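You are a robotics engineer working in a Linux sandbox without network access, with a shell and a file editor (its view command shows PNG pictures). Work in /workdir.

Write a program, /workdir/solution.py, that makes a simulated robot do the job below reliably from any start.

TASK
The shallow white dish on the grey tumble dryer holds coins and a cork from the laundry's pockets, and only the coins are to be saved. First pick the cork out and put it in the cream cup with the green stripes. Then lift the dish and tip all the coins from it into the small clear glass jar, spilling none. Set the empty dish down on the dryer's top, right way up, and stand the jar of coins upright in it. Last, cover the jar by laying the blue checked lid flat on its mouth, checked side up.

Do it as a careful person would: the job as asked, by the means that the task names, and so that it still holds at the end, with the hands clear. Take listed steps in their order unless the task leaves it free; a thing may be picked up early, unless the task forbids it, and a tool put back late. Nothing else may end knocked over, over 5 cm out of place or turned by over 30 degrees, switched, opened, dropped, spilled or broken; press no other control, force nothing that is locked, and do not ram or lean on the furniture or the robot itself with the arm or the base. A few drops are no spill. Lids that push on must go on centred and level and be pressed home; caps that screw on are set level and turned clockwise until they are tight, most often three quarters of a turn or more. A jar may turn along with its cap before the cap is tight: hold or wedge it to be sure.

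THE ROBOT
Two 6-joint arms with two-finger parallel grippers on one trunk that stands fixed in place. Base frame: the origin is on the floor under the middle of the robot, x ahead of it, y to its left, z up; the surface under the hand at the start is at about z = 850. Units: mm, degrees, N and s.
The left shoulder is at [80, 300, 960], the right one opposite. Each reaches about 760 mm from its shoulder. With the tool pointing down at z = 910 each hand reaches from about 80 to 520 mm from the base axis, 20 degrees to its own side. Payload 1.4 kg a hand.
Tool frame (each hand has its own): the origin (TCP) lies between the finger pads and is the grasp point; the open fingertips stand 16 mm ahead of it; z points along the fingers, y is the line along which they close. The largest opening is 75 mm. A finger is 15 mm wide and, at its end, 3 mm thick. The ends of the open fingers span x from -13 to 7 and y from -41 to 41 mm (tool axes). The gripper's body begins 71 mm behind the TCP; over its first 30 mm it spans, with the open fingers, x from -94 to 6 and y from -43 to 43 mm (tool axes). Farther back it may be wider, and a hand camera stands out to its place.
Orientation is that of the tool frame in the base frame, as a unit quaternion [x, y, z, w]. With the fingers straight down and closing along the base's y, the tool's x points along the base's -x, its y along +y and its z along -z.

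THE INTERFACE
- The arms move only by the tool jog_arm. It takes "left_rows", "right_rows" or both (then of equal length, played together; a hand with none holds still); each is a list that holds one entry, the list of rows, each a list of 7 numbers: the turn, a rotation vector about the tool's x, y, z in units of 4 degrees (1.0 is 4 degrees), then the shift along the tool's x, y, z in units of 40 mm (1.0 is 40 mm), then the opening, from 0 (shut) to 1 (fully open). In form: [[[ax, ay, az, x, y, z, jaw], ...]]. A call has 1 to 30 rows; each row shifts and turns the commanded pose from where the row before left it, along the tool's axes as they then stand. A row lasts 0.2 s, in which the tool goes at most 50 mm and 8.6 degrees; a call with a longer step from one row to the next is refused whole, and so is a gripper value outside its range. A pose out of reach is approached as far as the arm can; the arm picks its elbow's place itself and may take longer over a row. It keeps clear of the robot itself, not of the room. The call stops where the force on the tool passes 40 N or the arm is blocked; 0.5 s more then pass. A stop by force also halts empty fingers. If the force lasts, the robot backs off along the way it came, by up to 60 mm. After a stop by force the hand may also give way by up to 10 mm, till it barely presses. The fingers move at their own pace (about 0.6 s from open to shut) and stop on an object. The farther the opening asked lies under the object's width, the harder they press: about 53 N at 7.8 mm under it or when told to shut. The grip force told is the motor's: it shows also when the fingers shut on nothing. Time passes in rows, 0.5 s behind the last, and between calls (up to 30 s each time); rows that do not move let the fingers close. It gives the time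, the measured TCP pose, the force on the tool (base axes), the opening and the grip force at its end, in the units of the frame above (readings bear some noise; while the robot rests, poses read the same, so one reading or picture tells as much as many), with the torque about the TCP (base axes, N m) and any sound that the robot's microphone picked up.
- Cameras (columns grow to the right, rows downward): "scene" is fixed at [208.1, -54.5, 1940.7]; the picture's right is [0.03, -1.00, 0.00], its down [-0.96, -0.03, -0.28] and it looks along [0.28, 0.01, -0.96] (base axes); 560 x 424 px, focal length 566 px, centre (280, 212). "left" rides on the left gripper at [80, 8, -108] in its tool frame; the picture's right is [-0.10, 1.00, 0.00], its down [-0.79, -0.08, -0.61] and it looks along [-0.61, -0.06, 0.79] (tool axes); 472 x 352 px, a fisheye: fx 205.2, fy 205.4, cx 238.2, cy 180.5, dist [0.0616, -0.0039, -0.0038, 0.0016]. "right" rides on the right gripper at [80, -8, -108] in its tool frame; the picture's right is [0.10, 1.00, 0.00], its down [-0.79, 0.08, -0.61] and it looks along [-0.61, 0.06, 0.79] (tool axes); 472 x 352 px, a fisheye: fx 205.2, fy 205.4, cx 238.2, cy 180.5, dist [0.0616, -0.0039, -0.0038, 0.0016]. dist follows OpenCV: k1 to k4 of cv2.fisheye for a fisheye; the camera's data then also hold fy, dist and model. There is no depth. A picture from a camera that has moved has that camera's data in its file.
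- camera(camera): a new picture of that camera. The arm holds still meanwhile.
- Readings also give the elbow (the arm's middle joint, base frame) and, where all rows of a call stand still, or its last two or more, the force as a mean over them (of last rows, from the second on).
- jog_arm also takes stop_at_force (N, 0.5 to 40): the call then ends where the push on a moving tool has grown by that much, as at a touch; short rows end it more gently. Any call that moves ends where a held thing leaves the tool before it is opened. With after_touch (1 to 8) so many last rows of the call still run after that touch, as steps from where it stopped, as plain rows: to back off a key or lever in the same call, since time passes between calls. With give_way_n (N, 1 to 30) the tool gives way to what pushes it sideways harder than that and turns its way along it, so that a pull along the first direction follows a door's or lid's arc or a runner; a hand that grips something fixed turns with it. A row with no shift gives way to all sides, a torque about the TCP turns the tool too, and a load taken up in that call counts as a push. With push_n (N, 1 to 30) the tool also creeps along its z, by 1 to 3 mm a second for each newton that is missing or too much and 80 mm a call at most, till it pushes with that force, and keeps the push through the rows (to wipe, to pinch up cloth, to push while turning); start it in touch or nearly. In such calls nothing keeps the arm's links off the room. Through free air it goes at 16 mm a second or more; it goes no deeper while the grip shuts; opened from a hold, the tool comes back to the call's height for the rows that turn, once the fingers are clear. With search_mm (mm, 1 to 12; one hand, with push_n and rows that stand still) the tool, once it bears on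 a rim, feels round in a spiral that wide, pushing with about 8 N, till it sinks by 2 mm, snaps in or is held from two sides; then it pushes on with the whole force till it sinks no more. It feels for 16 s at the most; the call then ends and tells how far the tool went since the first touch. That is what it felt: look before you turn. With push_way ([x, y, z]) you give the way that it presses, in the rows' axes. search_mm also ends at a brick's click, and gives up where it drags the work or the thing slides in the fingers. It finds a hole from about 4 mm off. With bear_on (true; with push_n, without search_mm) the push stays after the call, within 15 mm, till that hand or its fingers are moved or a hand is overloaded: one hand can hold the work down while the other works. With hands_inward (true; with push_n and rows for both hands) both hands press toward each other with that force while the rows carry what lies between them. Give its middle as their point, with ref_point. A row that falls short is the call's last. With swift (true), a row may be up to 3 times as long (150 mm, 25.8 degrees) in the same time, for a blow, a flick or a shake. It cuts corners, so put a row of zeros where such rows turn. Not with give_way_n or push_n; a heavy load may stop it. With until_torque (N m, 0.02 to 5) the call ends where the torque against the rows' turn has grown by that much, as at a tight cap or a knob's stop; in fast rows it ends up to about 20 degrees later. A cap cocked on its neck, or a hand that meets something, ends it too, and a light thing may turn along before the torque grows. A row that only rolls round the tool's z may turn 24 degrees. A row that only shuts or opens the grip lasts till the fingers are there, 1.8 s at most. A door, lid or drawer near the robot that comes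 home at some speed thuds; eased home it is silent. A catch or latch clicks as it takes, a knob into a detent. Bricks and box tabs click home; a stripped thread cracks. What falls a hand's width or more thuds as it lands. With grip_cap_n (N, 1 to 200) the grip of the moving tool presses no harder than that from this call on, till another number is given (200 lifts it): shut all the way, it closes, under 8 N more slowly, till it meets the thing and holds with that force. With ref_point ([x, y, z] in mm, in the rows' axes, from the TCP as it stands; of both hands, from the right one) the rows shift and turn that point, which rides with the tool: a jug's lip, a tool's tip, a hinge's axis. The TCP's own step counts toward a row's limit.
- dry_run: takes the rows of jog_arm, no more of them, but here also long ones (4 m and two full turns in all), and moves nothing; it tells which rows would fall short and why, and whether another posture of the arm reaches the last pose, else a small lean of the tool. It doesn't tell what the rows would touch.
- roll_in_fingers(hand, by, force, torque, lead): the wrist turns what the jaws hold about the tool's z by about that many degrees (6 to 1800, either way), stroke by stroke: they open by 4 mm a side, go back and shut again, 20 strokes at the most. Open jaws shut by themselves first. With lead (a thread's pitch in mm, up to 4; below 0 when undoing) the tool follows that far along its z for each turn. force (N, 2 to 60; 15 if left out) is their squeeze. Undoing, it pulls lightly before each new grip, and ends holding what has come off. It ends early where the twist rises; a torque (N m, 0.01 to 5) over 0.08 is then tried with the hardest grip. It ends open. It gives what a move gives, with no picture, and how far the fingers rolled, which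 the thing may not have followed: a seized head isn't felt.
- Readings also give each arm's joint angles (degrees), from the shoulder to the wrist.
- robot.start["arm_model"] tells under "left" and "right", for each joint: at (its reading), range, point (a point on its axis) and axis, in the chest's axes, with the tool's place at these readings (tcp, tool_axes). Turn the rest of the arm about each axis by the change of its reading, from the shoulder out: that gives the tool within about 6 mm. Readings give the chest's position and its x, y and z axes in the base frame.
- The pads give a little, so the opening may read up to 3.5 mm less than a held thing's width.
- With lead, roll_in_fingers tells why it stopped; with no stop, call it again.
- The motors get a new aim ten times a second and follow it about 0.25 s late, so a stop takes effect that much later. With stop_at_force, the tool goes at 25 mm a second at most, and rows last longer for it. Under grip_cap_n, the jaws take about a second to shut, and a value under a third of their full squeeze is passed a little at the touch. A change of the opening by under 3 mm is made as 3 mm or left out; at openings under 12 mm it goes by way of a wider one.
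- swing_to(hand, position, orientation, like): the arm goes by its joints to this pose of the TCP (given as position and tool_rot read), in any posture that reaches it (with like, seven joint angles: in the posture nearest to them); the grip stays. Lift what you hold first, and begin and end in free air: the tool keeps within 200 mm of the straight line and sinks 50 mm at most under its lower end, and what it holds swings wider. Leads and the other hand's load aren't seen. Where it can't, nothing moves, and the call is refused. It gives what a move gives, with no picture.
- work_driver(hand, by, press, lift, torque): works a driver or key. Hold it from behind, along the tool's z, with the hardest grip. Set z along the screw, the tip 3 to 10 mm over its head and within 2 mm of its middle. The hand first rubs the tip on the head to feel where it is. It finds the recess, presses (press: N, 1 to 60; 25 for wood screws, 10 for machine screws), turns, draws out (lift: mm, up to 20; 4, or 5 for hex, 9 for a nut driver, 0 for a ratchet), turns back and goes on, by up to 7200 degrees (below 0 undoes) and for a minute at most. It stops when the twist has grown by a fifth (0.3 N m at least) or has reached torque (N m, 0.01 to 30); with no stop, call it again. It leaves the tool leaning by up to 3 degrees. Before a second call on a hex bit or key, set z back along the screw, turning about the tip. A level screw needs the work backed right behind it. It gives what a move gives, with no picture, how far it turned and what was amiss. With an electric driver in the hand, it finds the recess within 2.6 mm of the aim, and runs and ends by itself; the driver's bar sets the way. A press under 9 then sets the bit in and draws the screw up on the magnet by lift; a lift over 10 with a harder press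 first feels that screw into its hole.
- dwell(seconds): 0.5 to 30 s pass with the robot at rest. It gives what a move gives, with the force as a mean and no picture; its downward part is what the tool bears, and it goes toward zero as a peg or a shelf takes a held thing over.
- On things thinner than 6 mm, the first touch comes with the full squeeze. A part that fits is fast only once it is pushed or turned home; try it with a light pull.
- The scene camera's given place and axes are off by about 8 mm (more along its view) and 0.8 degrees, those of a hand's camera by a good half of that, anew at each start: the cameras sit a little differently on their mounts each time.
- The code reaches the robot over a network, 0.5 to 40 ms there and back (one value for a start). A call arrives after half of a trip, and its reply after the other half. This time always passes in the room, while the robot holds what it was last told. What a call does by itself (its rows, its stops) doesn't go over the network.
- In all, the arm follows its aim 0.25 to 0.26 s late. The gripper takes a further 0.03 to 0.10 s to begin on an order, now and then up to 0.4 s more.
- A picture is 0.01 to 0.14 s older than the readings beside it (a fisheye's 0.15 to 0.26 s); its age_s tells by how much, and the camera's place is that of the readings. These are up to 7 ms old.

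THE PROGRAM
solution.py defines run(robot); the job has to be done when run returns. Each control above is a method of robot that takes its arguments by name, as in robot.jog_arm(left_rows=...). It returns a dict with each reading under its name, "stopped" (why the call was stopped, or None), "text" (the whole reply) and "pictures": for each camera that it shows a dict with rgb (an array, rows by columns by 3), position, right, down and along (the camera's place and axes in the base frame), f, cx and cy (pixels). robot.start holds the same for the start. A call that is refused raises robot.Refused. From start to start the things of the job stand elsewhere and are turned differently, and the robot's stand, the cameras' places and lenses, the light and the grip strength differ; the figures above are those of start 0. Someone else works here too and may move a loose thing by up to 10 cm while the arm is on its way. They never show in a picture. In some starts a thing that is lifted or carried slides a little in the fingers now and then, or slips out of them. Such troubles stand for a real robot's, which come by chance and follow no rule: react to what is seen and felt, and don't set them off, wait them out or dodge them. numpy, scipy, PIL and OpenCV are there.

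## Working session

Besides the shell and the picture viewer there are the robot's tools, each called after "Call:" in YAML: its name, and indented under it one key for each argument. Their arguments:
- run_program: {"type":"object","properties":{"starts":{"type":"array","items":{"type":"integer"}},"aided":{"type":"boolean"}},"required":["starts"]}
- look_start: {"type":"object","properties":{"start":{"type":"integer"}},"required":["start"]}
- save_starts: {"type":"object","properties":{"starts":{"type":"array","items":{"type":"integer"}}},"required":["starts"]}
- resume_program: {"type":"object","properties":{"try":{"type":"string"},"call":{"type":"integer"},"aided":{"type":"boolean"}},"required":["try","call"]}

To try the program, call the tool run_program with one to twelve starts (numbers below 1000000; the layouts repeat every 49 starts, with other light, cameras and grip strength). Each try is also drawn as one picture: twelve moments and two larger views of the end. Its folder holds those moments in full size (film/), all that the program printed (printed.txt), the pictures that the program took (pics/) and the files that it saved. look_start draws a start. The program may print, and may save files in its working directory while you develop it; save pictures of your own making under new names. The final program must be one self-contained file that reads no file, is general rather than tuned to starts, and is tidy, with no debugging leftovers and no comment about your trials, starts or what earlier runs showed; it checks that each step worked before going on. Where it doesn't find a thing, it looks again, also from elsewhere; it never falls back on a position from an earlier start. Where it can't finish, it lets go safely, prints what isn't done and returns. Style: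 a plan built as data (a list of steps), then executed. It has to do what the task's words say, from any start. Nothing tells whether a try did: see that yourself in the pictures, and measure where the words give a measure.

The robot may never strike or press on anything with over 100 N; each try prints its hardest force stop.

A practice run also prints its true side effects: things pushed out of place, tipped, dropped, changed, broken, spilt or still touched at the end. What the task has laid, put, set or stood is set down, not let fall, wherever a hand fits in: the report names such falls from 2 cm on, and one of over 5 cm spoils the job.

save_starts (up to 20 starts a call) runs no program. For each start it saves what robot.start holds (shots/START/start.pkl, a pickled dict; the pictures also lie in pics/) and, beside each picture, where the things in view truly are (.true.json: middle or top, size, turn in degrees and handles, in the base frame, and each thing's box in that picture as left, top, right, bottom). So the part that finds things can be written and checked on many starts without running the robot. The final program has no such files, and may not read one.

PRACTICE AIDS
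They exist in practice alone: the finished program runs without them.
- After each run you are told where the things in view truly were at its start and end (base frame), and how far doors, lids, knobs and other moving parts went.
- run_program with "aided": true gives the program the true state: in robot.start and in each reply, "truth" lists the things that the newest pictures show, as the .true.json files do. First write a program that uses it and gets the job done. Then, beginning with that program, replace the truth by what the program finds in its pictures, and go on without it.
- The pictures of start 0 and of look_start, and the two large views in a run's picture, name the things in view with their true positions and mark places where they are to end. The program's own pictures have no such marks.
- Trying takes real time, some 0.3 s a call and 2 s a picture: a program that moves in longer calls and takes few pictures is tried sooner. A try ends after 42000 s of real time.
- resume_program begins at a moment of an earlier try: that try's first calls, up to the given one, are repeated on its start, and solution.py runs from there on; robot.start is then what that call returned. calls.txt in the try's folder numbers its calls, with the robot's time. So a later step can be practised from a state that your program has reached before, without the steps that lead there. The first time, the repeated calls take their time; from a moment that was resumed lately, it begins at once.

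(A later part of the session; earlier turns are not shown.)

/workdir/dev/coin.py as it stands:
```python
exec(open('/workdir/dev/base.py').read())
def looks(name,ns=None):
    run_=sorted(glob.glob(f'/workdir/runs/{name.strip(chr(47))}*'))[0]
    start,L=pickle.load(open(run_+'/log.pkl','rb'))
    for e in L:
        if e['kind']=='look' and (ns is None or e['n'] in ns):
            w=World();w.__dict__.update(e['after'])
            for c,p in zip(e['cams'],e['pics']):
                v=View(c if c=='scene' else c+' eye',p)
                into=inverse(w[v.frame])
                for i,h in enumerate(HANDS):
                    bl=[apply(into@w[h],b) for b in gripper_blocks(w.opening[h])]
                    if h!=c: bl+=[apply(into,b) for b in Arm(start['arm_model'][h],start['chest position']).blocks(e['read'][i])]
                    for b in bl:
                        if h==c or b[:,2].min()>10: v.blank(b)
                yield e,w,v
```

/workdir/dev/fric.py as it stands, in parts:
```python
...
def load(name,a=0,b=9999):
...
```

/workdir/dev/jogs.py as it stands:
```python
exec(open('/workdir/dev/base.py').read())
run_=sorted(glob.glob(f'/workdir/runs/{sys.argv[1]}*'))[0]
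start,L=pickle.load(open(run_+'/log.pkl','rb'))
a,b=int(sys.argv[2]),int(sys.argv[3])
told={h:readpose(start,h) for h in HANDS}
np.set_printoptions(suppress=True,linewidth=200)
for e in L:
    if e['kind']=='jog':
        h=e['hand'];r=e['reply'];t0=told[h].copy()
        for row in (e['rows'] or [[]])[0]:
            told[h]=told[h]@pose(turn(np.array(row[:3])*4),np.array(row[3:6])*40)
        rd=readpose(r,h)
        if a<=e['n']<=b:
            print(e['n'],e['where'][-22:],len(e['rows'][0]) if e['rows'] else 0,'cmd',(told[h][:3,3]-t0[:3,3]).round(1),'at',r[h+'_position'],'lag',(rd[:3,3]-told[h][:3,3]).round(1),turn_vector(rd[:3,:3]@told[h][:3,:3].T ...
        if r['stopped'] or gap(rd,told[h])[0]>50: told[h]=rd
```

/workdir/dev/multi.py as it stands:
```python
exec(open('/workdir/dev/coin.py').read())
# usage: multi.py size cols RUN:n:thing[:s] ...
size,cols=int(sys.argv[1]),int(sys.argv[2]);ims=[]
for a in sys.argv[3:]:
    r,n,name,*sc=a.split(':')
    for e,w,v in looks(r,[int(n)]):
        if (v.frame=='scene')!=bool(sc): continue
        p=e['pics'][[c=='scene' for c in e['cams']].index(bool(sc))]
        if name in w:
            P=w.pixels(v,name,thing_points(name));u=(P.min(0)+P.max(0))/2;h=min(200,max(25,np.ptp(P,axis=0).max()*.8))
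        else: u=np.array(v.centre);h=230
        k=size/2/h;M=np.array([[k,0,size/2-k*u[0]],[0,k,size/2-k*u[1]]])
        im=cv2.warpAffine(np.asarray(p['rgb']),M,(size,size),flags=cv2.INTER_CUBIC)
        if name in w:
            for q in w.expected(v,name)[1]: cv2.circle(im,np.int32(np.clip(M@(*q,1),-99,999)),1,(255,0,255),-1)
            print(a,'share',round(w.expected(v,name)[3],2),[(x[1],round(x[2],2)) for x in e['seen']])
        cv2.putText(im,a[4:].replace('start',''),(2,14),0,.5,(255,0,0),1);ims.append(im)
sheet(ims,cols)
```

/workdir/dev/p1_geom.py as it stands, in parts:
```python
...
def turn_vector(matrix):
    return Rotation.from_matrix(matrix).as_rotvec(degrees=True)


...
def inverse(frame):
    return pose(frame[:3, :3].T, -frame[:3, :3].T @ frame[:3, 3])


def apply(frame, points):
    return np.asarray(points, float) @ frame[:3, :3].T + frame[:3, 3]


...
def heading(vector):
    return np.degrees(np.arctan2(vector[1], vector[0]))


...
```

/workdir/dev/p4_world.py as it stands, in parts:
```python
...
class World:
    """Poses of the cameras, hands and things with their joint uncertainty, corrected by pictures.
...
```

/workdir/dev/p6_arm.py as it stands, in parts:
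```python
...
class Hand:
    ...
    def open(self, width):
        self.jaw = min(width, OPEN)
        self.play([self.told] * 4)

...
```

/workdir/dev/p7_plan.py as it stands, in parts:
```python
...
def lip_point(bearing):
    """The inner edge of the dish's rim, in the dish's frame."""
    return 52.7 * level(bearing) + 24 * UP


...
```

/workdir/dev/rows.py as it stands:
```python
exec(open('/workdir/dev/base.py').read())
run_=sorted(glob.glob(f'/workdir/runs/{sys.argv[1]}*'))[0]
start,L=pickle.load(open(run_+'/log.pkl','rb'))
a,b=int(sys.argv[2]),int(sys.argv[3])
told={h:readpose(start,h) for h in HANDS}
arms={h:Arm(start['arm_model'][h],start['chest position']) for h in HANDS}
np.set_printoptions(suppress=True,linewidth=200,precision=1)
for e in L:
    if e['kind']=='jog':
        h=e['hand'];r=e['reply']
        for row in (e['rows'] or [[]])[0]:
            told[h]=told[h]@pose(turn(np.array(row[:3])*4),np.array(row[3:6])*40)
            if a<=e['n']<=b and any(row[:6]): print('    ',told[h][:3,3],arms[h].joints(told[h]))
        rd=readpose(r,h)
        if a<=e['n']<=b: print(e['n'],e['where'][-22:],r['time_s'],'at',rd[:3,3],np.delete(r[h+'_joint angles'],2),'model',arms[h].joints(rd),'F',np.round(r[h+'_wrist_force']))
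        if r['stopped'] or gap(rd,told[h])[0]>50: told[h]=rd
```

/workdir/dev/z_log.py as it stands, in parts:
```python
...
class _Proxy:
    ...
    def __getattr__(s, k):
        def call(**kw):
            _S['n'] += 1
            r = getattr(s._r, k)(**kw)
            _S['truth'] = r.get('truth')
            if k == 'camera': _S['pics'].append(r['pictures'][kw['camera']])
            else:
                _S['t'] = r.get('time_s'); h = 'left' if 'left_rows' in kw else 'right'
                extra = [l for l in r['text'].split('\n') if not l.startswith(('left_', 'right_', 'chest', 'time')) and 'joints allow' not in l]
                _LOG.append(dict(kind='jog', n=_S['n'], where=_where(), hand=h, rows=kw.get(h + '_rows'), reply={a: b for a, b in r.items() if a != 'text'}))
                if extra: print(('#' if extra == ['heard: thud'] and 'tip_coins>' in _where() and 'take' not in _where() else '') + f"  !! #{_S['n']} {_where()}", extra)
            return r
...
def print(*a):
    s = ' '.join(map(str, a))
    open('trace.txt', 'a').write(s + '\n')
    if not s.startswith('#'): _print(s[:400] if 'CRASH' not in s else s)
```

```bash
cd /workdir && sed -i "s/'chest', 'time'))/'chest', 'time', 'stops so far'))/; s/extra == \['heard: thud'\]/extra[0].startswith('heard') and len(extra) == 1/" dev/z_log.py; grep -v 'stops so far' runs/018_start11/trace.txt | grep -B4 -A2 '^  !!' | cut -c1-250; grep -m1 'stops so far' runs/018_start11/trace.txt | cut -c1-400; python3 dev/rows.py 018_start12 88 88 | tail -26; python3 - <<'EOF'
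import pickle
s,L=pickle.load(open('/workdir/runs/018_start12/log.pkl','rb'))
e=[e for e in L if e['n']==88][0];print({k:v for k,v in e['reply'].items() if 'position' in k or 'elbow' in k or 'joint' in k})
print([t for t in s['truth'] if t['name']=='coin'][0])
EOF
```

```text
#27 34.4s move_cork>take>pick_up r:dish1.00 r:cup0.68 r:lid0.89 r:cork0.96 r:jar0.78 | dp [ -0.3 -15.1 -14.4] dr [-3.   4.1  0.5] w 21.2 cork[ -2 -10  -1]t3/0 dish[-2 -8 -1] jar[ -2 -11   0] lid[ -3 -12  -1]
#30 39.5s move_cork r:cup0.96 r:lid1.00 r:cork1.00 | dp [  3.9 -21.8 -21.2] dr [-0.2  5.5 -2.9] w 21.2 cork[-3 -9 -2]t11/7 dish[-1 -8 -1] jar[ -2 -10   0] lid[ -4 -10  -1]
#35 43.3s move_cork>put_down s:cup1.00 r:lid1.00 r:cork1.00 s:jar0.84 s:dish1.00 r:cup0.87 | dp [  2.4 -28.4 -24.3] dr [-0.1  5.9 -2.4] w 21.2 cork[  3 -13  -3]t6/1 dish[  1 -12  -1] jar[  2 -13   0] lid[  1 -13  -1]
#36 43.3s move_cork>put_down>take_stock s:dish1.00 s:cup1.00 s:jar0.72 cork[  3 -12  -3]t6/1 dish[  2 -11  -1] jar[  3 -13   0] lid[  2 -13  -1]
  !! setback #36 move_cork>put_down>confirm_free: ('the place chosen for the right hand does not do any more',)
Setback: the place chosen for the right hand does not do any more.
#40 47.6s move_cork>survey>take_stock s:dish1.00 s:cup1.00 s:jar0.82 cork[  3 -12  -1]t8/2 dish[  2 -11  -1] jar[  3 -13   0] lid[  2 -13  -1]
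#44 51.8s move_cork r:cup0.97 r:lid1.00 r:cork1.00 | dp [  6.4 -24.2 -23.1] dr [ 0.4  5.8 -2.2] w 21.2 cork[  0 -13  -2]t14/7 dish[  1 -11  -1] jar[  2 -12   0] lid[  1 -11  -1]
#48 55.5s move_cork>put_down s:dish1.00 r:cup0.48 s:cup1.00 r:lid1.00 r:cork1.00 s:jar0.72 | dp [  4.5 -25.1 -24.3] dr [-0.4  6.4 -2.7] w 20.8 cork[ 5 -9 -3]t8/1 dish[  2 -11  -1] jar[  3 -12   0] lid[  2 -11  -1]
#49 55.5s move_cork>put_down>take_stock s:dish1.00 s:cup1.00 s:jar0.75 cork[ 5 -9 -3]t8/1 dish[  2 -11  -1] jar[  3 -12   0] lid[  2 -11  -1]
#55 61.6s move_cork>put_down>home_in r:cup0.94 r:lid1.00 r:cork1.00 r:jar0.60 | dp [ -0.8 -31.5 -24.7] dr [ 0.1  5.4 -2.4] w 20.8 cork[  2 -12  -2]t6/1 dish[  2 -11   0] jar[  1 -12   0] lid[  2 -11  -1]
  !! setback #56 move_cork>put_down>home_in>settle>move: ('stopped in row 4 (right hand): the force on the tool passed its limit at 40 N (the readings are from after the stop); the commanded pose is now the measured one',)
Setback: stopped in row 4 (right hand): the force on the tool passed its limit at 40 N (the readings are from after the stop); the commanded pose is now the measured one.
#60 68.8s move_cork>survey>take_stock s:dish1.00 s:jar0.82 cork[ -3 -16  -2]t9/2 dish[  1 -11   0] jar[  1 -12   0] lid[  2 -10  -1]
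--
#106 122.1s tip_coins>take>pick_up l:jar0.82 | dp [ 1.  -4.1 -4.8] dr [-0.5  0.9  2.6] w 11.2 dish[ 3 -8 15]t1/20 jar[ 4 -7 -1] lid[ 4 -9 -1]
#108 122.1s tip_coins s:dish1.00 s:cup0.98 s:lid1.00 l:jar0.73 s:jar1.00 | dp [ 1.7 -5.  -5.1] dr [-0.6  0.9  2.6] w 11.2 dish[  6 -12  12]t5/20 jar[ 5 -8 -1] lid[ 5 -9 -1]
#112 131.4s tip_coins s:dish1.00 s:cup1.00 l:lid1.00 s:lid1.00 l:jar0.51 s:jar1.00 | dp [  2.3 -11.9  -3.1] dr [-3.3 -0.6  2.8] w 10.4 dish[  4 -11   3]t18/23 jar[ 6 -9  0] lid[ 4 -8 -1]
#113 131.4s tip_coins>take_stock s:dish1.00 s:cup1.00 s:lid1.00 s:jar1.00 dish[  4 -10   2]t20/23 jar[ 6 -9  0] lid[ 4 -8 -1]
  !! setback #113 tip_coins>confirm_free: ('the place chosen for the left hand does not do any more',)
Setback: the place chosen for the left hand does not do any more.
#117 137.3s tip_coins>survey>take_stock s:dish1.00 s:cup1.00 s:lid0.98 s:jar1.00 dish[ 5 -7  0]t26/27 jar[ 6 -9  0] lid[ 4 -8 -1]
--
#242 284.4s stacked>survey>take_stock s:dish1.00 s:cup1.00 s:lid1.00 s:jar0.57 dish[ 5 -9 -1] jar[ 7 -9  0] lid[ 6 -8 -1]
#243 284.4s stack>survey>take_stock s:dish1.00 s:cup1.00 s:lid1.00 s:jar0.57 dish[ 5 -9 -1] jar[ 7 -9  0] lid[ 6 -8 -1]
#246 288.9s stack>take>pick_up l:cup0.84 l:jar0.81 | dp [ 6.  -8.   0.2] dr [-0.4 -0.1  2.9] w 75.2 dish[ 5 -9 -1] jar[ 7 -9  0] lid[ 58 -19  -1]
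#247 288.9s stack>take>pick_up s:dish1.00 s:cup1.00 s:jar0.60 dish[ 5 -9 -1] jar[  6 -10   0] lid[ 58 -19  -1]
  !! setback #247 stack>take>pick_up: ('the lid is not where it was',)
Setback: the lid is not where it was.
#252 295.8s stack>survey>take_stock s:dish1.00 s:cup1.00 s:jar0.61 dish[ 5 -9 -1] jar[  6 -10   0] lid[ 58 -19  -1]
  !! #56 move_cork>put_down>home_in>settle>move ['stops so far: 1, the hardest at 40 N', 'stopped in row 4 (right hand): the force on the tool passed its limit at 40 N (the readings are from after the stop); the commanded pose is now the measured one']
     [456.5  93.6 932.2] [ 55.1  36.2  84.4  15.6  67.4 -62.7]
     [456.4  93.5 943.9] [ 55.1  35.4  83.   17.9  67.4 -62.7]
     [456.3  93.3 955.6] [ 55.1  34.8  81.3  20.2  67.4 -62.7]
     [456.2  93.1 967.3] [ 55.1  34.2  79.6  22.6  67.4 -62.7]
     [456.1  93.  978.9] [ 55.1  33.7  77.6  25.   67.4 -62.7]
     [455.9  92.8 990.6] [ 55.1  33.3  75.5  27.4  67.4 -62.7]
     [443.  107.3 977.7] [ 57.3  35.7  73.9  28.5  66.1 -60.9]
     [431.2 119.8 977.7] [ 59.3  36.7  72.2  29.7  65.  -59.4]
     [418.9 132.  977.7] [ 61.2  37.8  70.4  30.8  63.9 -57.9]
     [406.1 143.7 977.8] [ 63.2  38.8  68.7  32.   62.8 -56.5]
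     [392.8 155.  977.8] [ 65.1  39.8  67.   33.1  61.7 -55. ]
     [379.1 165.9 977.8] [ 67.1  40.9  65.2  34.2  60.6 -53.5]
     [365.  176.3 977.8] [ 69.   41.9  63.5  35.4  59.5 -52. ]
     [350.4 186.2 977.8] [ 71.   42.9  61.7  36.5  58.4 -50.5]
     [335.5 195.6 977.8] [ 72.9  43.9  60.   37.7  57.3 -49. ]
     [320.2 204.5 977.8] [ 74.9  45.   58.3  38.8  56.2 -47.5]
     [304.5 212.8 977.8] [ 76.8  46.   56.5  40.   55.1 -46. ]
     [288.5 220.6 977.7] [ 78.8  47.1  54.8  41.1  54.  -44.5]
     [272.2 227.9 977.7] [ 80.7  48.1  53.   42.3  52.9 -43. ]
     [255.7 234.5 977.7] [ 82.7  49.1  51.2  43.5  51.8 -41.5]
     [238.8 240.6 977.6] [ 84.6  50.2  49.5  44.6  50.7 -40. ]
     [221.8 246.1 977.6] [ 86.6  51.2  47.7  45.8  49.6 -38.5]
     [221.7 245.2 967.5] [ 86.6  50.4  51.5  42.6  49.6 -38.5]
88 tip_coins>travel 102.3 at [250.1 233.3 971.9] [ 82.9  48.9  51.9  44.2 126.6 -41.2] model [ 82.9  48.8  52.1  44.   53.3 -41.2] F [ 0. -7. -2.]
{'left_position': [312.0, 513.0, 998.7], 'left_joint angles': [-40.2, -0.8, 0.0, 102.1, 53.7, 90.0, -0.3], 'left_elbow': [72.0, 309.8, 1223.9], 'right_position': [250.1, 233.3, 971.9], 'right_joint angles': [82.9, 48.9, 0.0, 51.9, 44.2, 126.6, -41.2], 'right_elbow': [87.1, -82.9, 1134.0], "right joints allow a turn about the tool's z of": [160.0, 0.0], 'chest position': [-0.0, 0.1, 960.1]}
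{'name': 'coin', 'centre': [494.0, 96.0, 863.0], 'size': [24.0, 24.0, 2.0], 'yaw': -170.0, 'tilt': 6, 'foot_top_z': [860.0, 865.0]}
```

View /workdir/runs/018_start12/film.png

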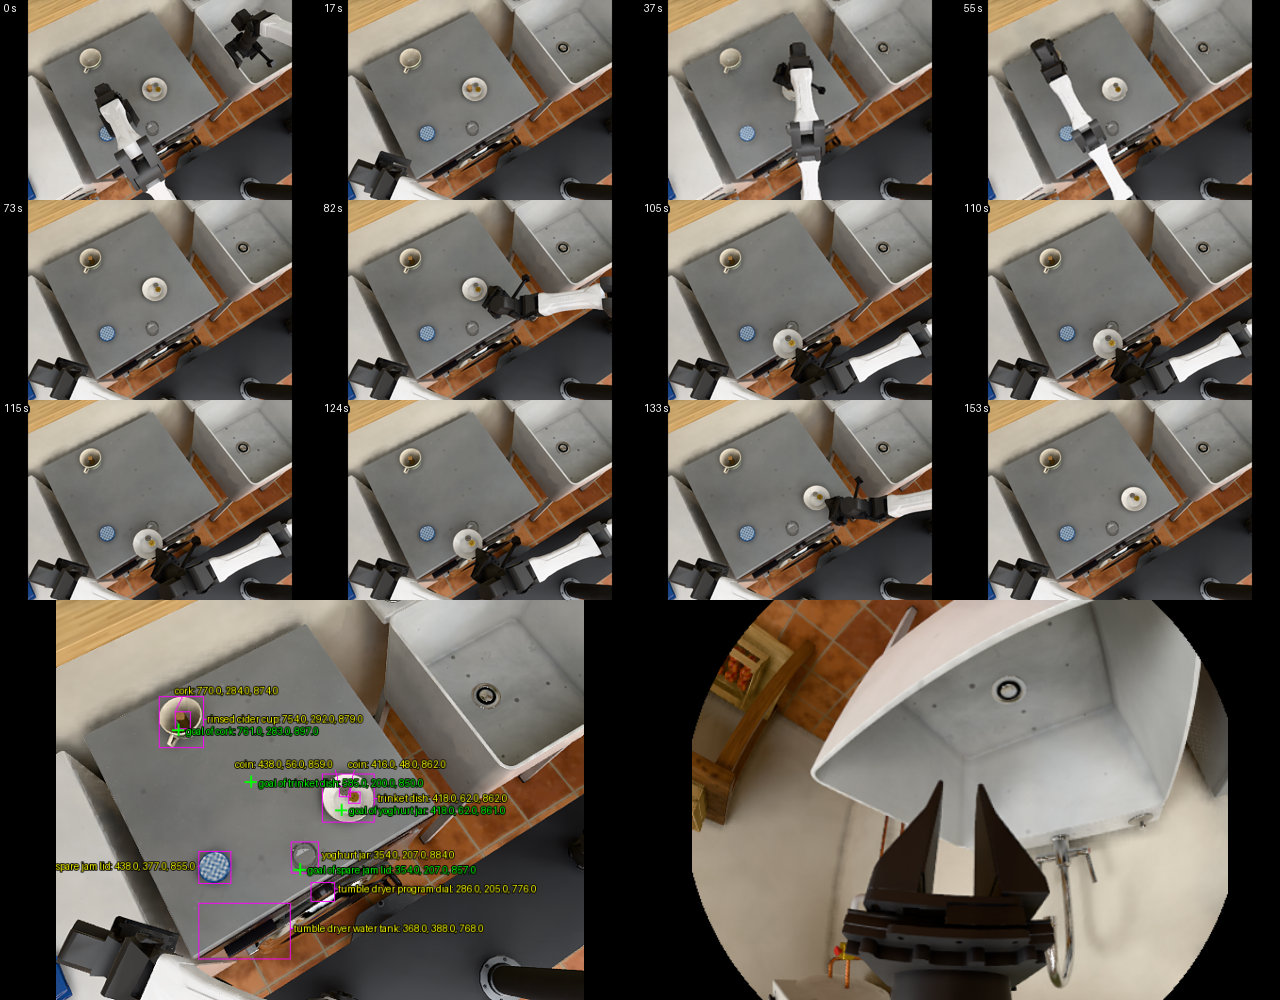

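```bash
cd /workdir && python3 dev/jogs.py 018_start11 41 58 j | cut -c1-200; python3 dev/jogs.py 018_start11 92 110 j | grep -v rest| cut -c1-200; grep -v 'stops so far' runs/018_start11/trace.txt | awk -F'[# ]' '$2>=88 && $2<=135' | cut -c1-200; python3 dev/multi.py 300 4 018_start11:48:cup 018_start11:55:cup 018_start11:48:cup:s 018_start11:102:dish 018_start11:106:dish 018_start11:108:dish:s 018_start11:112:dish 018_start11:112:dish:s
```

```text
41 move_cork>travel 10 cmd [ 4.7  0.6 -7.5] at [543.9, 68.2, 996.5] lag [1.8 2.8 0.4] [0.2 0.  0.1] F [7. 6. 5.] w 21.2 [38. 46. 48. 38. 92.  4.]
42 >look>grow_doubts>rest 1 cmd [0. 0. 0.] at [542.0, 67.0, 991.7] lag [-0.1  1.6 -4.4] [-0.2  0.6 -0. ] F [8. 5. 3.] w 21.2 [38. 46. 49. 38. 92.  4.]
43 >look>grow_doubts>rest 1 cmd [0. 0. 0.] at [542.0, 67.0, 991.6] lag [-0.1  1.6 -4.5] [-0.2  0.6 -0. ] F [7. 6. 3.] w 21.2 [38. 46. 49. 38. 92.  4.]
45 e_cork>put_down>travel 11 cmd [ -1.4  -1.8 -15.3] at [540.8, 65.0, 990.8] lag [ 0.1  1.4 10. ] [ 0.7 -1.1 -0.1] F [-8. -7. -4.] w 21.2 [37. 55. 29. 54. 91.  4.]
46 >look>grow_doubts>rest 1 cmd [0. 0. 0.] at [539.9, 64.2, 990.0] lag [-0.8  0.6  9.2] [ 0.5 -0.7 -0.1] F [-9. -7. -3.] w 20.8 [37. 55. 28. 54. 91.  4.]
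50 wn>home_in>settle>move 8 cmd [  2.8   2.7 -42.5] at [545.9, 68.2, 952.0] lag [ 2.4  1.9 13.8] [ 1.3 -1.3  0.6] F [-6. -4. -2.] w 20.8 [37. 60. 27. 53. 92.  5.]
51 wn>home_in>settle>move 1 cmd [-5.5 -2.9 -8.8] at [536.1, 61.7, 921.1] lag [-1.9 -1.7 -8.4] [-0.7  1.   0.4] F [4. 3. 2.] w 20.8 [38. 61. 29. 55. 92.  5.]
52 wn>home_in>settle>move 3 cmd [ 7.1  5.3 34.8] at [547.6, 69.4, 977.2] lag [ 2.5  0.7 12.9] [ 1.  -1.4  0.2] F [-8. -7. -2.] w 20.8 [37. 59. 25. 54. 92.  5.]
53 >look>grow_doubts>rest 1 cmd [0. 0. 0.] at [542.9, 65.8, 962.3] lag [-2.2 -2.9 -2. ] [-0.6  0.6  0.2] F [-18. -14.  -8.] w 20.8 [37. 59. 27. 55. 92.  5.]
54 >look>grow_doubts>rest 1 cmd [0. 0. 0.] at [542.9, 65.8, 962.2] lag [-2.2 -2.9 -2.1] [-0.6  0.6  0.2] F [-18. -13.  -8.] w 20.8 [37. 59. 27. 55. 92.  5.]
56 wn>home_in>settle>move 4 cmd [ -3.8   0.7 -34. ] at [533.1, 59.8, 910.3] lag [ -8.2  -9.5 -20. ] [-2.5  2.7 -0.7] F [-12.  -8.  -8.] w 20.8 [37. 64. 27. 57. 92.  5.]
57 recover 5 cmd [0. 0. 0.] at [536.6, 62.7, 921.1] lag [ 3.5  2.9 10.8] [ 1.2 -1.4 -0. ] F [6. 5. 1.] w 20.8 [37. 63. 27. 56. 92.  5.]
58 recover>move 13 cmd [ 0.1  0.1 87.1] at [535.3, 60.5, 1007.2] lag [2.1 0.6 9.8] [ 1.  -1.5 -0.1] F [-0. -1. -1.] w 20.8 [37. 52. 30. 54. 92.  5.]
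94 up>home_in>settle>move 5 cmd [  3.4   2.1 -28.2] at [422.7, -120.3, 896.2] lag [-1.5 -0.8  6.1] [-0.1 -0.5 -0.6] F [-2.  2.  1.] w 38.0 [ 44.  32. 101.  -0.  87.  89.]
97 up>home_in>settle>move 1 cmd [ 5.6 -2.9  5.3] at [425.7, -120.7, 896.0] lag [-4.1  1.7  0.5] [ 0.4  0.1 -0.3] F [-5.  3.  1.] w 38.0 [ 44.  32. 101.  -1.  87.  89.]
98 oins>take>pick_up>move 4 cmd [  7.3 -10.1 -10.7] at [433.8, -129.4, 884.8] lag [-3.3  3.1  0.1] [0.3 0.2 0.2] F [-3.  4.  1.] w 38.0 [44. 36. 98. -2. 87. 89.]
99 oins>take>pick_up>open 4 cmd [0. 0. 0.] at [434.8, -129.7, 885.6] lag [-2.3  2.8  0.9] [0.1 0.1 0.2] F [-2.  2.  1.] w 24.8 [44. 36. 98. -2. 87. 89.]
100 up>home_in>settle>move 2 cmd [ 3.7 -6.  -8.9] at [439.2, -136.3, 878.1] lag [-1.7  2.2  2.3] [-0.  -0.2  0. ] F [-7.  6.  1.] w 24.8 [44. 38. 96. -1. 87. 89.]
103 oins>take>pick_up>shut 7 cmd [0. 0. 0.] at [439.6, -136.8, 877.4] lag [-1.3  1.7  1.6] [0.1 0.  0. ] F [-4.  4.  0.] w 10.8 [44. 38. 95. -1. 87. 89.]
104 oins>take>pick_up>move 7 cmd [ 0.8 -0.7 48.7] at [437.7, -134.6, 903.5] lag [ -4.    4.6 -21. ] [2.  1.6 0.1] F [ 2. -3. -4.] w 11.2 [44. 36. 93.  6. 87. 89.]
109 tip_coins>travel 29 cmd [ 89.3 293.   37.5] at [529.9, 157.3, 957.3] lag [-1.1  3.5 -4.7] [ 1.8 -0.2 -0. ] F [-9. -0. -3.] w 10.4 [  4.  62.  25.  85.  45. -10.]
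#88 99.7s tip_coins>survey>take_stock s:dish1.00 s:lid1.00 s:jar1.00 dish[ 3 -8  0] jar[ 5 -9 -1] lid[ 4 -9 -1]
#92 109.3s tip_coins>take>pick_up l:dish1.00 l:jar0.76 | dp [ 2.  -4.9 -5. ] dr [-0.4  0.6  2.6] w 38.0 dish[ 3 -8  0] jar[ 5 -8 -1] lid[ 4 -9 -1]
#93 109.3s tip_coins>take>pick_up>take_stock s:dish1.00 s:cup0.98 s:lid1.00 s:jar1.00 dish[ 3 -8  0] jar[ 5 -9 -1] lid[ 4 -9 -1]
#96 111.9s tip_coins>take>pick_up>home_in l:dish1.00 l:jar0.53 | dp [ 1.1 -4.2 -5. ] dr [-0.3  1.   2.6] w 38.0 dish[ 3 -8  0] jar[ 4 -8  0] lid[ 4 -9 -1]
#102 117.2s tip_coins>take>pick_up>home_in l:dish0.94 | dp [ 1.1 -4.  -5. ] dr [-0.5  0.9  2.6] w 24.8 dish[ 3 -9  0] jar[ 4 -8  0] lid[ 4 -9 -1]
#106 122.1s tip_coins>take>pick_up l:jar0.82 | dp [ 1.  -4.1 -4.8] dr [-0.5  0.9  2.6] w 11.2 dish[ 3 -8 15]t1/20 jar[ 4 -7 -1] lid[ 4 -9 -1]
#108 122.1s tip_coins s:dish1.00 s:cup0.98 s:lid1.00 l:jar0.73 s:jar1.00 | dp [ 1.7 -5.  -5.1] dr [-0.6  0.9  2.6] w 11.2 dish[  6 -12  12]t5/20 jar[ 5 -8 -1] lid[ 5 -9 -1]
#112 131.4s tip_coins s:dish1.00 s:cup1.00 l:lid1.00 s:lid1.00 l:jar0.51 s:jar1.00 | dp [  2.3 -11.9  -3.1] dr [-3.3 -0.6  2.8] w 10.4 dish[  4 -11   3]t18/23 jar[ 6 -9  0] lid[ 4 -8 -1]
#113 131.4s tip_coins>take_stock s:dish1.00 s:cup1.00 s:lid1.00 s:jar1.00 dish[  4 -10   2]t20/23 jar[ 6 -9  0] lid[ 4 -8 -1]
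#117 137.3s tip_coins>survey>take_stock s:dish1.00 s:cup1.00 s:lid0.98 s:jar1.00 dish[ 5 -7  0]t26/27 jar[ 6 -9  0] lid[ 4 -8 -1]
#120 137.3s tip_coins l:dish0.51 s:dish1.00 l:cup0.68 s:cup1.00 l:lid1.00 s:lid0.98 s:jar1.00 | dp [  3.  -11.4  -1.9] dr [-2.3 -0.4  2.2] w 10.4 dish[ 4 -7  0]t26/27 jar[ 6 -9  0] lid[ 4 -9 -1]
#124 146.4s tip_coins l:dish0.65 s:dish1.00 s:cup1.00 l:lid0.99 l:jar0.70 s:jar1.00 | dp [  3.4 -11.1  -4.2] dr [-1.3 -0.7  1.8] w 10.4 dish[ 4 -8 -1]t2/2 jar[ 6 -9  0] lid[ 4 -9 -1]
#125 146.4s tip_coins>take_stock s:dish1.00 s:cup1.00 s:jar1.00 dish[ 4 -8 -1]t2/2 jar[ 6 -9  0] lid[ 5 -9 -1]
#129 154.3s tip_coins>look_at_coins l:dish0.61 s:dish0.98 l:cup0.80 s:cup1.00 l:lid0.99 s:lid0.98 l:jar0.90 s:jar0.98 | dp [ 5.4 -8.7 -3.4] dr [-1.  -0.   1.5] w 10.4 dish[ 5 -7 -1]t37/38 jar[ 6 -8 -1
#133 156.9s tip_coins>home_in l:dish0.56 s:dish1.00 l:cup0.81 s:cup1.00 l:lid0.99 s:lid1.00 l:jar0.80 s:jar0.98 | dp [ 5.4 -8.3 -3.3] dr [-1.3  0.   1.5] w 10.4 dish[ 4 -7  0]t44/44 jar[ 6 -8 -1] lid[
018_start11:48:cup share 0.96 [('dish', 1.0), ('cup', 0.48), ('cup', 1.0), ('lid', 1.0), ('cork', 1.0), ('jar', 0.72)]
018_start11:55:cup share 0.89 [('cup', 0.94), ('lid', 1.0), ('cork', 1.0), ('jar', 0.6)]
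018_start11:48:cup:s share 0.44 [('dish', 1.0), ('cup', 0.48), ('cup', 1.0), ('lid', 1.0), ('cork', 1.0), ('jar', 0.72)]
018_start11:102:dish share 0.84 [('dish', 0.94)]
018_start11:106:dish share 0.81 [('jar', 0.82)]
018_start11:108:dish:s share 0.88 [('dish', 1.0), ('cup', 0.98), ('lid', 1.0), ('jar', 0.73), ('jar', 1.0)]
018_start11:112:dish share 0.8 [('dish', 1.0), ('cup', 1.0), ('lid', 1.0), ('lid', 1.0), ('jar', 0.51), ('jar', 1.0)]
018_start11:112:dish:s share 0.86 [('dish', 1.0), ('cup', 1.0), ('lid', 1.0), ('lid', 1.0), ('jar', 0.51), ('jar', 1.0)]
```

View /tmp/m.png

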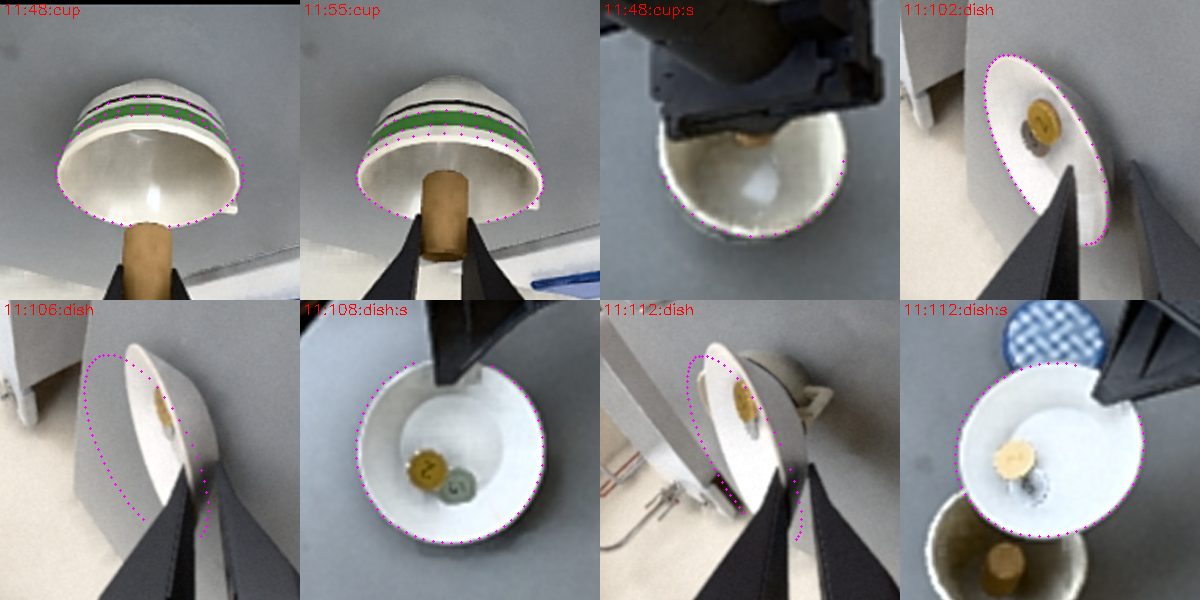

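```bash
cd /workdir && cat > solution.py <<'EOF'
import time, numpy as np
from scipy.spatial.transform import Rotation
def run(robot):
    r=robot.start
    R=Rotation.from_quat(r['right_tool_rot']).as_matrix()
    def go(steps,n=9):
        z0=robot.camera(camera='right')['pictures']['right']['position'][2]
        r0=robot.jog_arm(right_rows=[[[0]*7]])
        r=robot.jog_arm(right_rows=[[[0,0,0,*map(float,R.T@np.array([0,0,s])/40),0] for s in steps]])
        o=[]
        for k in range(n):
            time.sleep(0.09)
            o.append(round(float(robot.camera(camera='right')['pictures']['right']['position'][2]-z0)))
        r1=robot.jog_arm(right_rows=[[[0]*7]])
        print(sum(steps),len(steps),'dur',round(r['time_s']-r0['time_s'],1),round(r['right_position'][2]-r0['right_position'][2]),o,round(r1['right_position'][2]-r0['right_position'][2]),r['right_joint angles'][1:5],r1['right_joint angles'][1:5])
    go([6]*5);go([-6]*5);go([6]*5);go([-2]*15);go([2]*15);go([-14]);go([14]);go([-14,-6,-6]);go([14,6,6])
EOF
```

```text
(no output)
```

Call:
resume_program:
  try: "018_start11"
  call: 49
  aided: true

```text
start 11: the program ran to its end; ended at 93 s after 117 calls; force stops 1, the hardest at 40 N; side effects: cork is still touched; picture: runs/019_start11/film.png
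truly, at the start (base frame, mm): cork middle [484.0, -152.0, 878.0], turned -90.0 degrees; rinsed cider cup middle [545.0, 64.0, 879.0], turned 95.0 degrees; trinket dish middle [472.0, -170.0, 862.0], turned -90.0 degrees; yoghurt jar middle [412.0, 40.0, 884.0], turned -97.0 degrees; coin middle [466.0, -184.0, 863.0], turned -170.0 degrees; coin middle [488.0, -186.0, 861.0], turned -51.0 degrees; tumble dryer top top [635.0, 0.0, 850.0], turned -90.0 degrees; spare jam lid middle [473.0, 203.0, 855.0], turned 160.0 degrees; tumble dryer start button middle [344.0, -255.0, 760.0], slid to -0.0 (shut 0.0, open 2.0); washing machine start button middle [354.0, 395.0, 760.0], slid to -0.0 (shut 0.0, open 2.0); tumble dryer water tank middle [418.0, 188.0, 768.0], slid to 0.0 (shut 0.0, open 200.0); tumble dryer power button middle [344.0, -150.0, 760.0], slid to -0.0 (shut 0.0, open 2.0); washing machine power button middle [354.0, 500.0, 760.0], slid to -0.0 (shut 0.0, open 2.0); tumble dryer program dial middle [336.0, 5.0, 776.0], turned to 0.0 degrees (shut 0.0, open 315.0); washing machine program dial middle [346.0, 655.0, 776.0], turned to 0.0 degrees (shut 0.0, open 315.0); guest towel middle [620.0, 650.0, 861.0], its own corners [[404.0, 776.0, 853.0], [405.0, 768.0, 859.0], [402.0, 763.0, 864.0], [420.0, 770.0, 870.0]], 26% lying open
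truly, at the end (base frame, mm): cork middle [534.0, 44.0, 933.0], turned -122.0 degrees; rinsed cider cup middle [539.0, 57.0, 879.0], turned 87.0 degrees; trinket dish middle [472.0, -170.0, 862.0], turned -90.0 degrees; yoghurt jar middle [412.0, 40.0, 884.0], turned -97.0 degrees; coin middle [466.0, -184.0, 863.0], turned -170.0 degrees; coin middle [488.0, -186.0, 861.0], turned -50.0 degrees; tumble dryer top top [635.0, 0.0, 850.0], turned -90.0 degrees; spare jam lid middle [473.0, 203.0, 855.0], turned 160.0 degrees; washing machine power button middle [354.0, 500.0, 760.0], slid to -0.0 (shut 0.0, open 2.0); tumble dryer water tank middle [418.0, 188.0, 768.0], slid to 0.0 (shut 0.0, open 200.0); tumble dryer program dial middle [336.0, 5.0, 776.0], turned to 0.0 degrees (shut 0.0, open 315.0); washing machine program dial middle [346.0, 655.0, 776.0], turned to 0.0 degrees (shut 0.0, open 315.0); washing machine start button middle [354.0, 395.0, 760.0], slid to -0.0 (shut 0.0, open 2.0); tumble dryer power button middle [344.0, -150.0, 760.0], slid to -0.0 (shut 0.0, open 2.0); guest towel middle [620.0, 650.0, 861.0], its own corners [[404.0, 776.0, 853.0], [405.0, 768.0, 859.0], [402.0, 763.0, 864.0], [420.0, 770.0, 870.0]], 26% lying open
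truly, parts that move: tumble dryer start button slides from 0 (shut) to 2 (open) mm: -0 at the start, -0 to -0 on the way, -0 at the end; washing machine start button slides from 0 (shut) to 2 (open) mm: -0 at the start, -0 to -0 on the way, -0 at the end; tumble dryer water tank slides from 0 (shut) to 200 (open) mm: 0 at the start, 0 to 0 on the way, 0 at the end; tumble dryer power button slides from 0 (shut) to 2 (open) mm: -0 at the start, -0 to -0 on the way, -0 at the end; washing machine power button slides from 0 (shut) to 2 (open) mm: -0 at the start, -0 to -0 on the way, -0 at the end; tumble dryer program dial turns from 0 (shut) to 315 (open) degrees: 0 at the start, 0 to 0 on the way, 0 at the end; washing machine program dial turns from 0 (shut) to 315 (open) degrees: 0 at the start, 0 to 0 on the way, 0 at the end
30 5 dur 1.3 -46 [-27, -24, -19, -19, -23, -28, -28, -24, -21] -37 [59.4, 0.0, 27.3, 59.2] [58.1, 0.0, 28.6, 57.6]
-30 5 dur 1.6 -17 [-20, -21, -22, -23, -24, -25, -25, -25, -25] -24 [52.8, 0.0, 43.2, 46.6] [52.7, 0.0, 44.5, 46.4]
30 5 dur 1.5 41 [35, 35, 35, 35, 37, 37, 37, 37, 37] 40 [55.5, 0.0, 30.5, 55.8] [55.6, 0.0, 30.4, 56.1]
-30 15 dur 3.5 -42 [-38, -38, -38, -38, -38, -38, -38, -38, -38] -42 [53.0, 0.0, 44.3, 46.4] [53.0, 0.0, 44.3, 46.4]
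30 15 dur 3.5 44 [40, 40, 40, 40, 40, 40, 40, 40, 40] 45 [55.6, 0.0, 30.0, 56.2] [55.6, 0.0, 30.0, 56.2]
-14 1 dur 0.8 -36 [-26, -25, -25, -26, -26, -26, -27, -27, -28] -32 [55.1, 0.0, 37.9, 52.1] [54.7, 0.0, 38.2, 51.4]
14 1 dur 0.9 34 [23, 22, 22, 23, 23, 24, 24, 24, 24] 29 [55.6, 0.0, 29.9, 55.7] [56.0, 0.0, 29.9, 56.4]
-26 3 dur 1.1 -32 [-30, -30, -29, -29, -30, -30, -31, -31, -31] -33 [53.1, 0.0, 42.4, 47.6] [53.0, 0.0, 42.7, 47.5]
26 3 dur 1.1 31 [29, 29, 29, 29, 29, 31, 31, 31, 31] 33 [55.6, 0.0, 31.0, 55.9] [55.6, 0.0, 30.7, 55.9]
```

```bash
cd /workdir && cat > dev/held.py <<'EOF'
exec(open('/workdir/dev/base.py').read())
np.set_printoptions(suppress=True,linewidth=200,precision=0)
for pre in sys.argv[1:]:
  for r in sorted(glob.glob(f'/workdir/runs/{pre}*')):
    start,L=pickle.load(open(r+'/log.pkl','rb'));o=r[-11:];first=None;H=[]
    for e in L:
        if e['kind']=='jog' and 'tip_coins' in e['where'] and 'shut' in e['where']:
            h=e['hand'];o+=f" {h[0]} w{e['reply'][h+'_grip_width']} F{e['reply'][h+'_grip_force']}";first=inverse(w[h])@w['dish'];o+=f" lip{apply(first,lip_point(heading(-first[2,:3])))}"
        if e['kind']=='look':
            w=World();w.__dict__.update(e['after'])
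            if 'dish' in e['loads']: H.append((turn_vector(w.local['dish'][:3,:3]@first[:3,:3].T),w.opening[h]))
    print(o,*[f'{H[k][0]}w{H[k][1]}' for k in (0,2,6,len(H)//2+3,-1) if len(H)>6])
EOF
python3 dev/held.py 016 018
```

```text
/016_start0 r w11.7 F53.0 lip[-2.  1. -1.] [ 0.  1. -1.]w11.7 [-0.  2.  0.]w11.7 [-2.  1.  1.]w11.7 [-3.  2.  0.]w11.7 [-2.  2.  1.]w11.7
/016_start2 r w10.9 F54.0 lip[-3.  1. -1.] [-2. -4.  1.]w10.9 [-1. -3. -3.]w10.9 [-2. -1. -1.]w10.9 [-2. -1. -1.]w10.9 [-1. -0. -1.]w10.9
016_start26 r w11.5 F60.3 lip[-3.  1. -1.] r w11.5 F60.1 lip[-2. -1. -1.] [-0.  1. -1.]w11.5 [-1.  0. -0.]w11.5 [-2. -2. -1.]w11.0 [-2.  0. -1.]w11.0 [-1.  1. -0.]w10.3
/016_start3 r w11.5 F58.0 lip[-3.  1. -3.] [-0.  1. -1.]w11.5 [-0. -1. -3.]w11.5 [-1.  2. -0.]w11.5 [-3.  4.  1.]w11.5 [-3.  2.  0.]w11.5
/016_start5 r w11.0 F50.3 lip[ 0. -1. -1.] [-1.  2. -1.]w11.0 [-1. -1. -4.]w11.0 [-1. -1. -3.]w11.0 [-2. -0. -3.]w10.9 [-1.  2. -2.]w11.0
/016_start7 r w11.4 F50.6 lip[-1.  1. -2.] [-1.  2. -2.]w11.3 [-2.  5.  0.]w11.3 [-3.  2. -1.]w11.3 [-4.  2. -1.]w11.3 [-3.  0. -3.]w11.3
018_start10 r w10.3 F58.9 lip[-4. -0.  1.] [ 0.  2. -2.]w10.3 [ 0.  1. -1.]w10.3 [-1.  8.  1.]w10.0 [-2. 13.  2.]w10.0 [-2. 14.  3.]w9.9
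018_start11 l w10.8 F52.2 lip[-1.  0. -1.] [ 0. -0.  0.]w11.2 [-5. -4. -7.]w10.4 [-12.  -4.  -4.]w10.4 [-13.  -4.  -4.]w10.4 [-12.  -6.  -6.]w10.4
018_start12 r w10.0 F51.9 lip[ 1.  0. -1.] [-2.  2. -2.]w10.0 [-2. -1. -4.]w10.0 [-2.  1. -4.]w10.0 [-3.  1. -5.]w10.0 [-3.  1. -4.]w10.0
018_start13 r w10.1 F55.9 lip[-2. -1. -1.] [-0.  3. -3.]w10.1 [-0.  0. -4.]w10.1 [-2.  5. -2.]w10.1 [-4.  7. -1.]w10.1 [-3.  7.  1.]w10.1
/018_start8 r w10.1 F60.3 lip[ 0.  1. -1.] [-2.  1. -1.]w10.1 [-2. -1. -3.]w10.1 [-3. -1. -3.]w10.1 [-3.  2. -3.]w9.8 [-2.  4. -4.]w9.8
/018_start9 r w11.3 F58.0 lip[-4.  0. -0.] [-2.  2. -2.]w11.3 [-3.  1. -3.]w11.3 [-3.  3. -1.]w11.3 [-3.  3. -2.]w11.3 [-2.  1. -4.]w11.3
```

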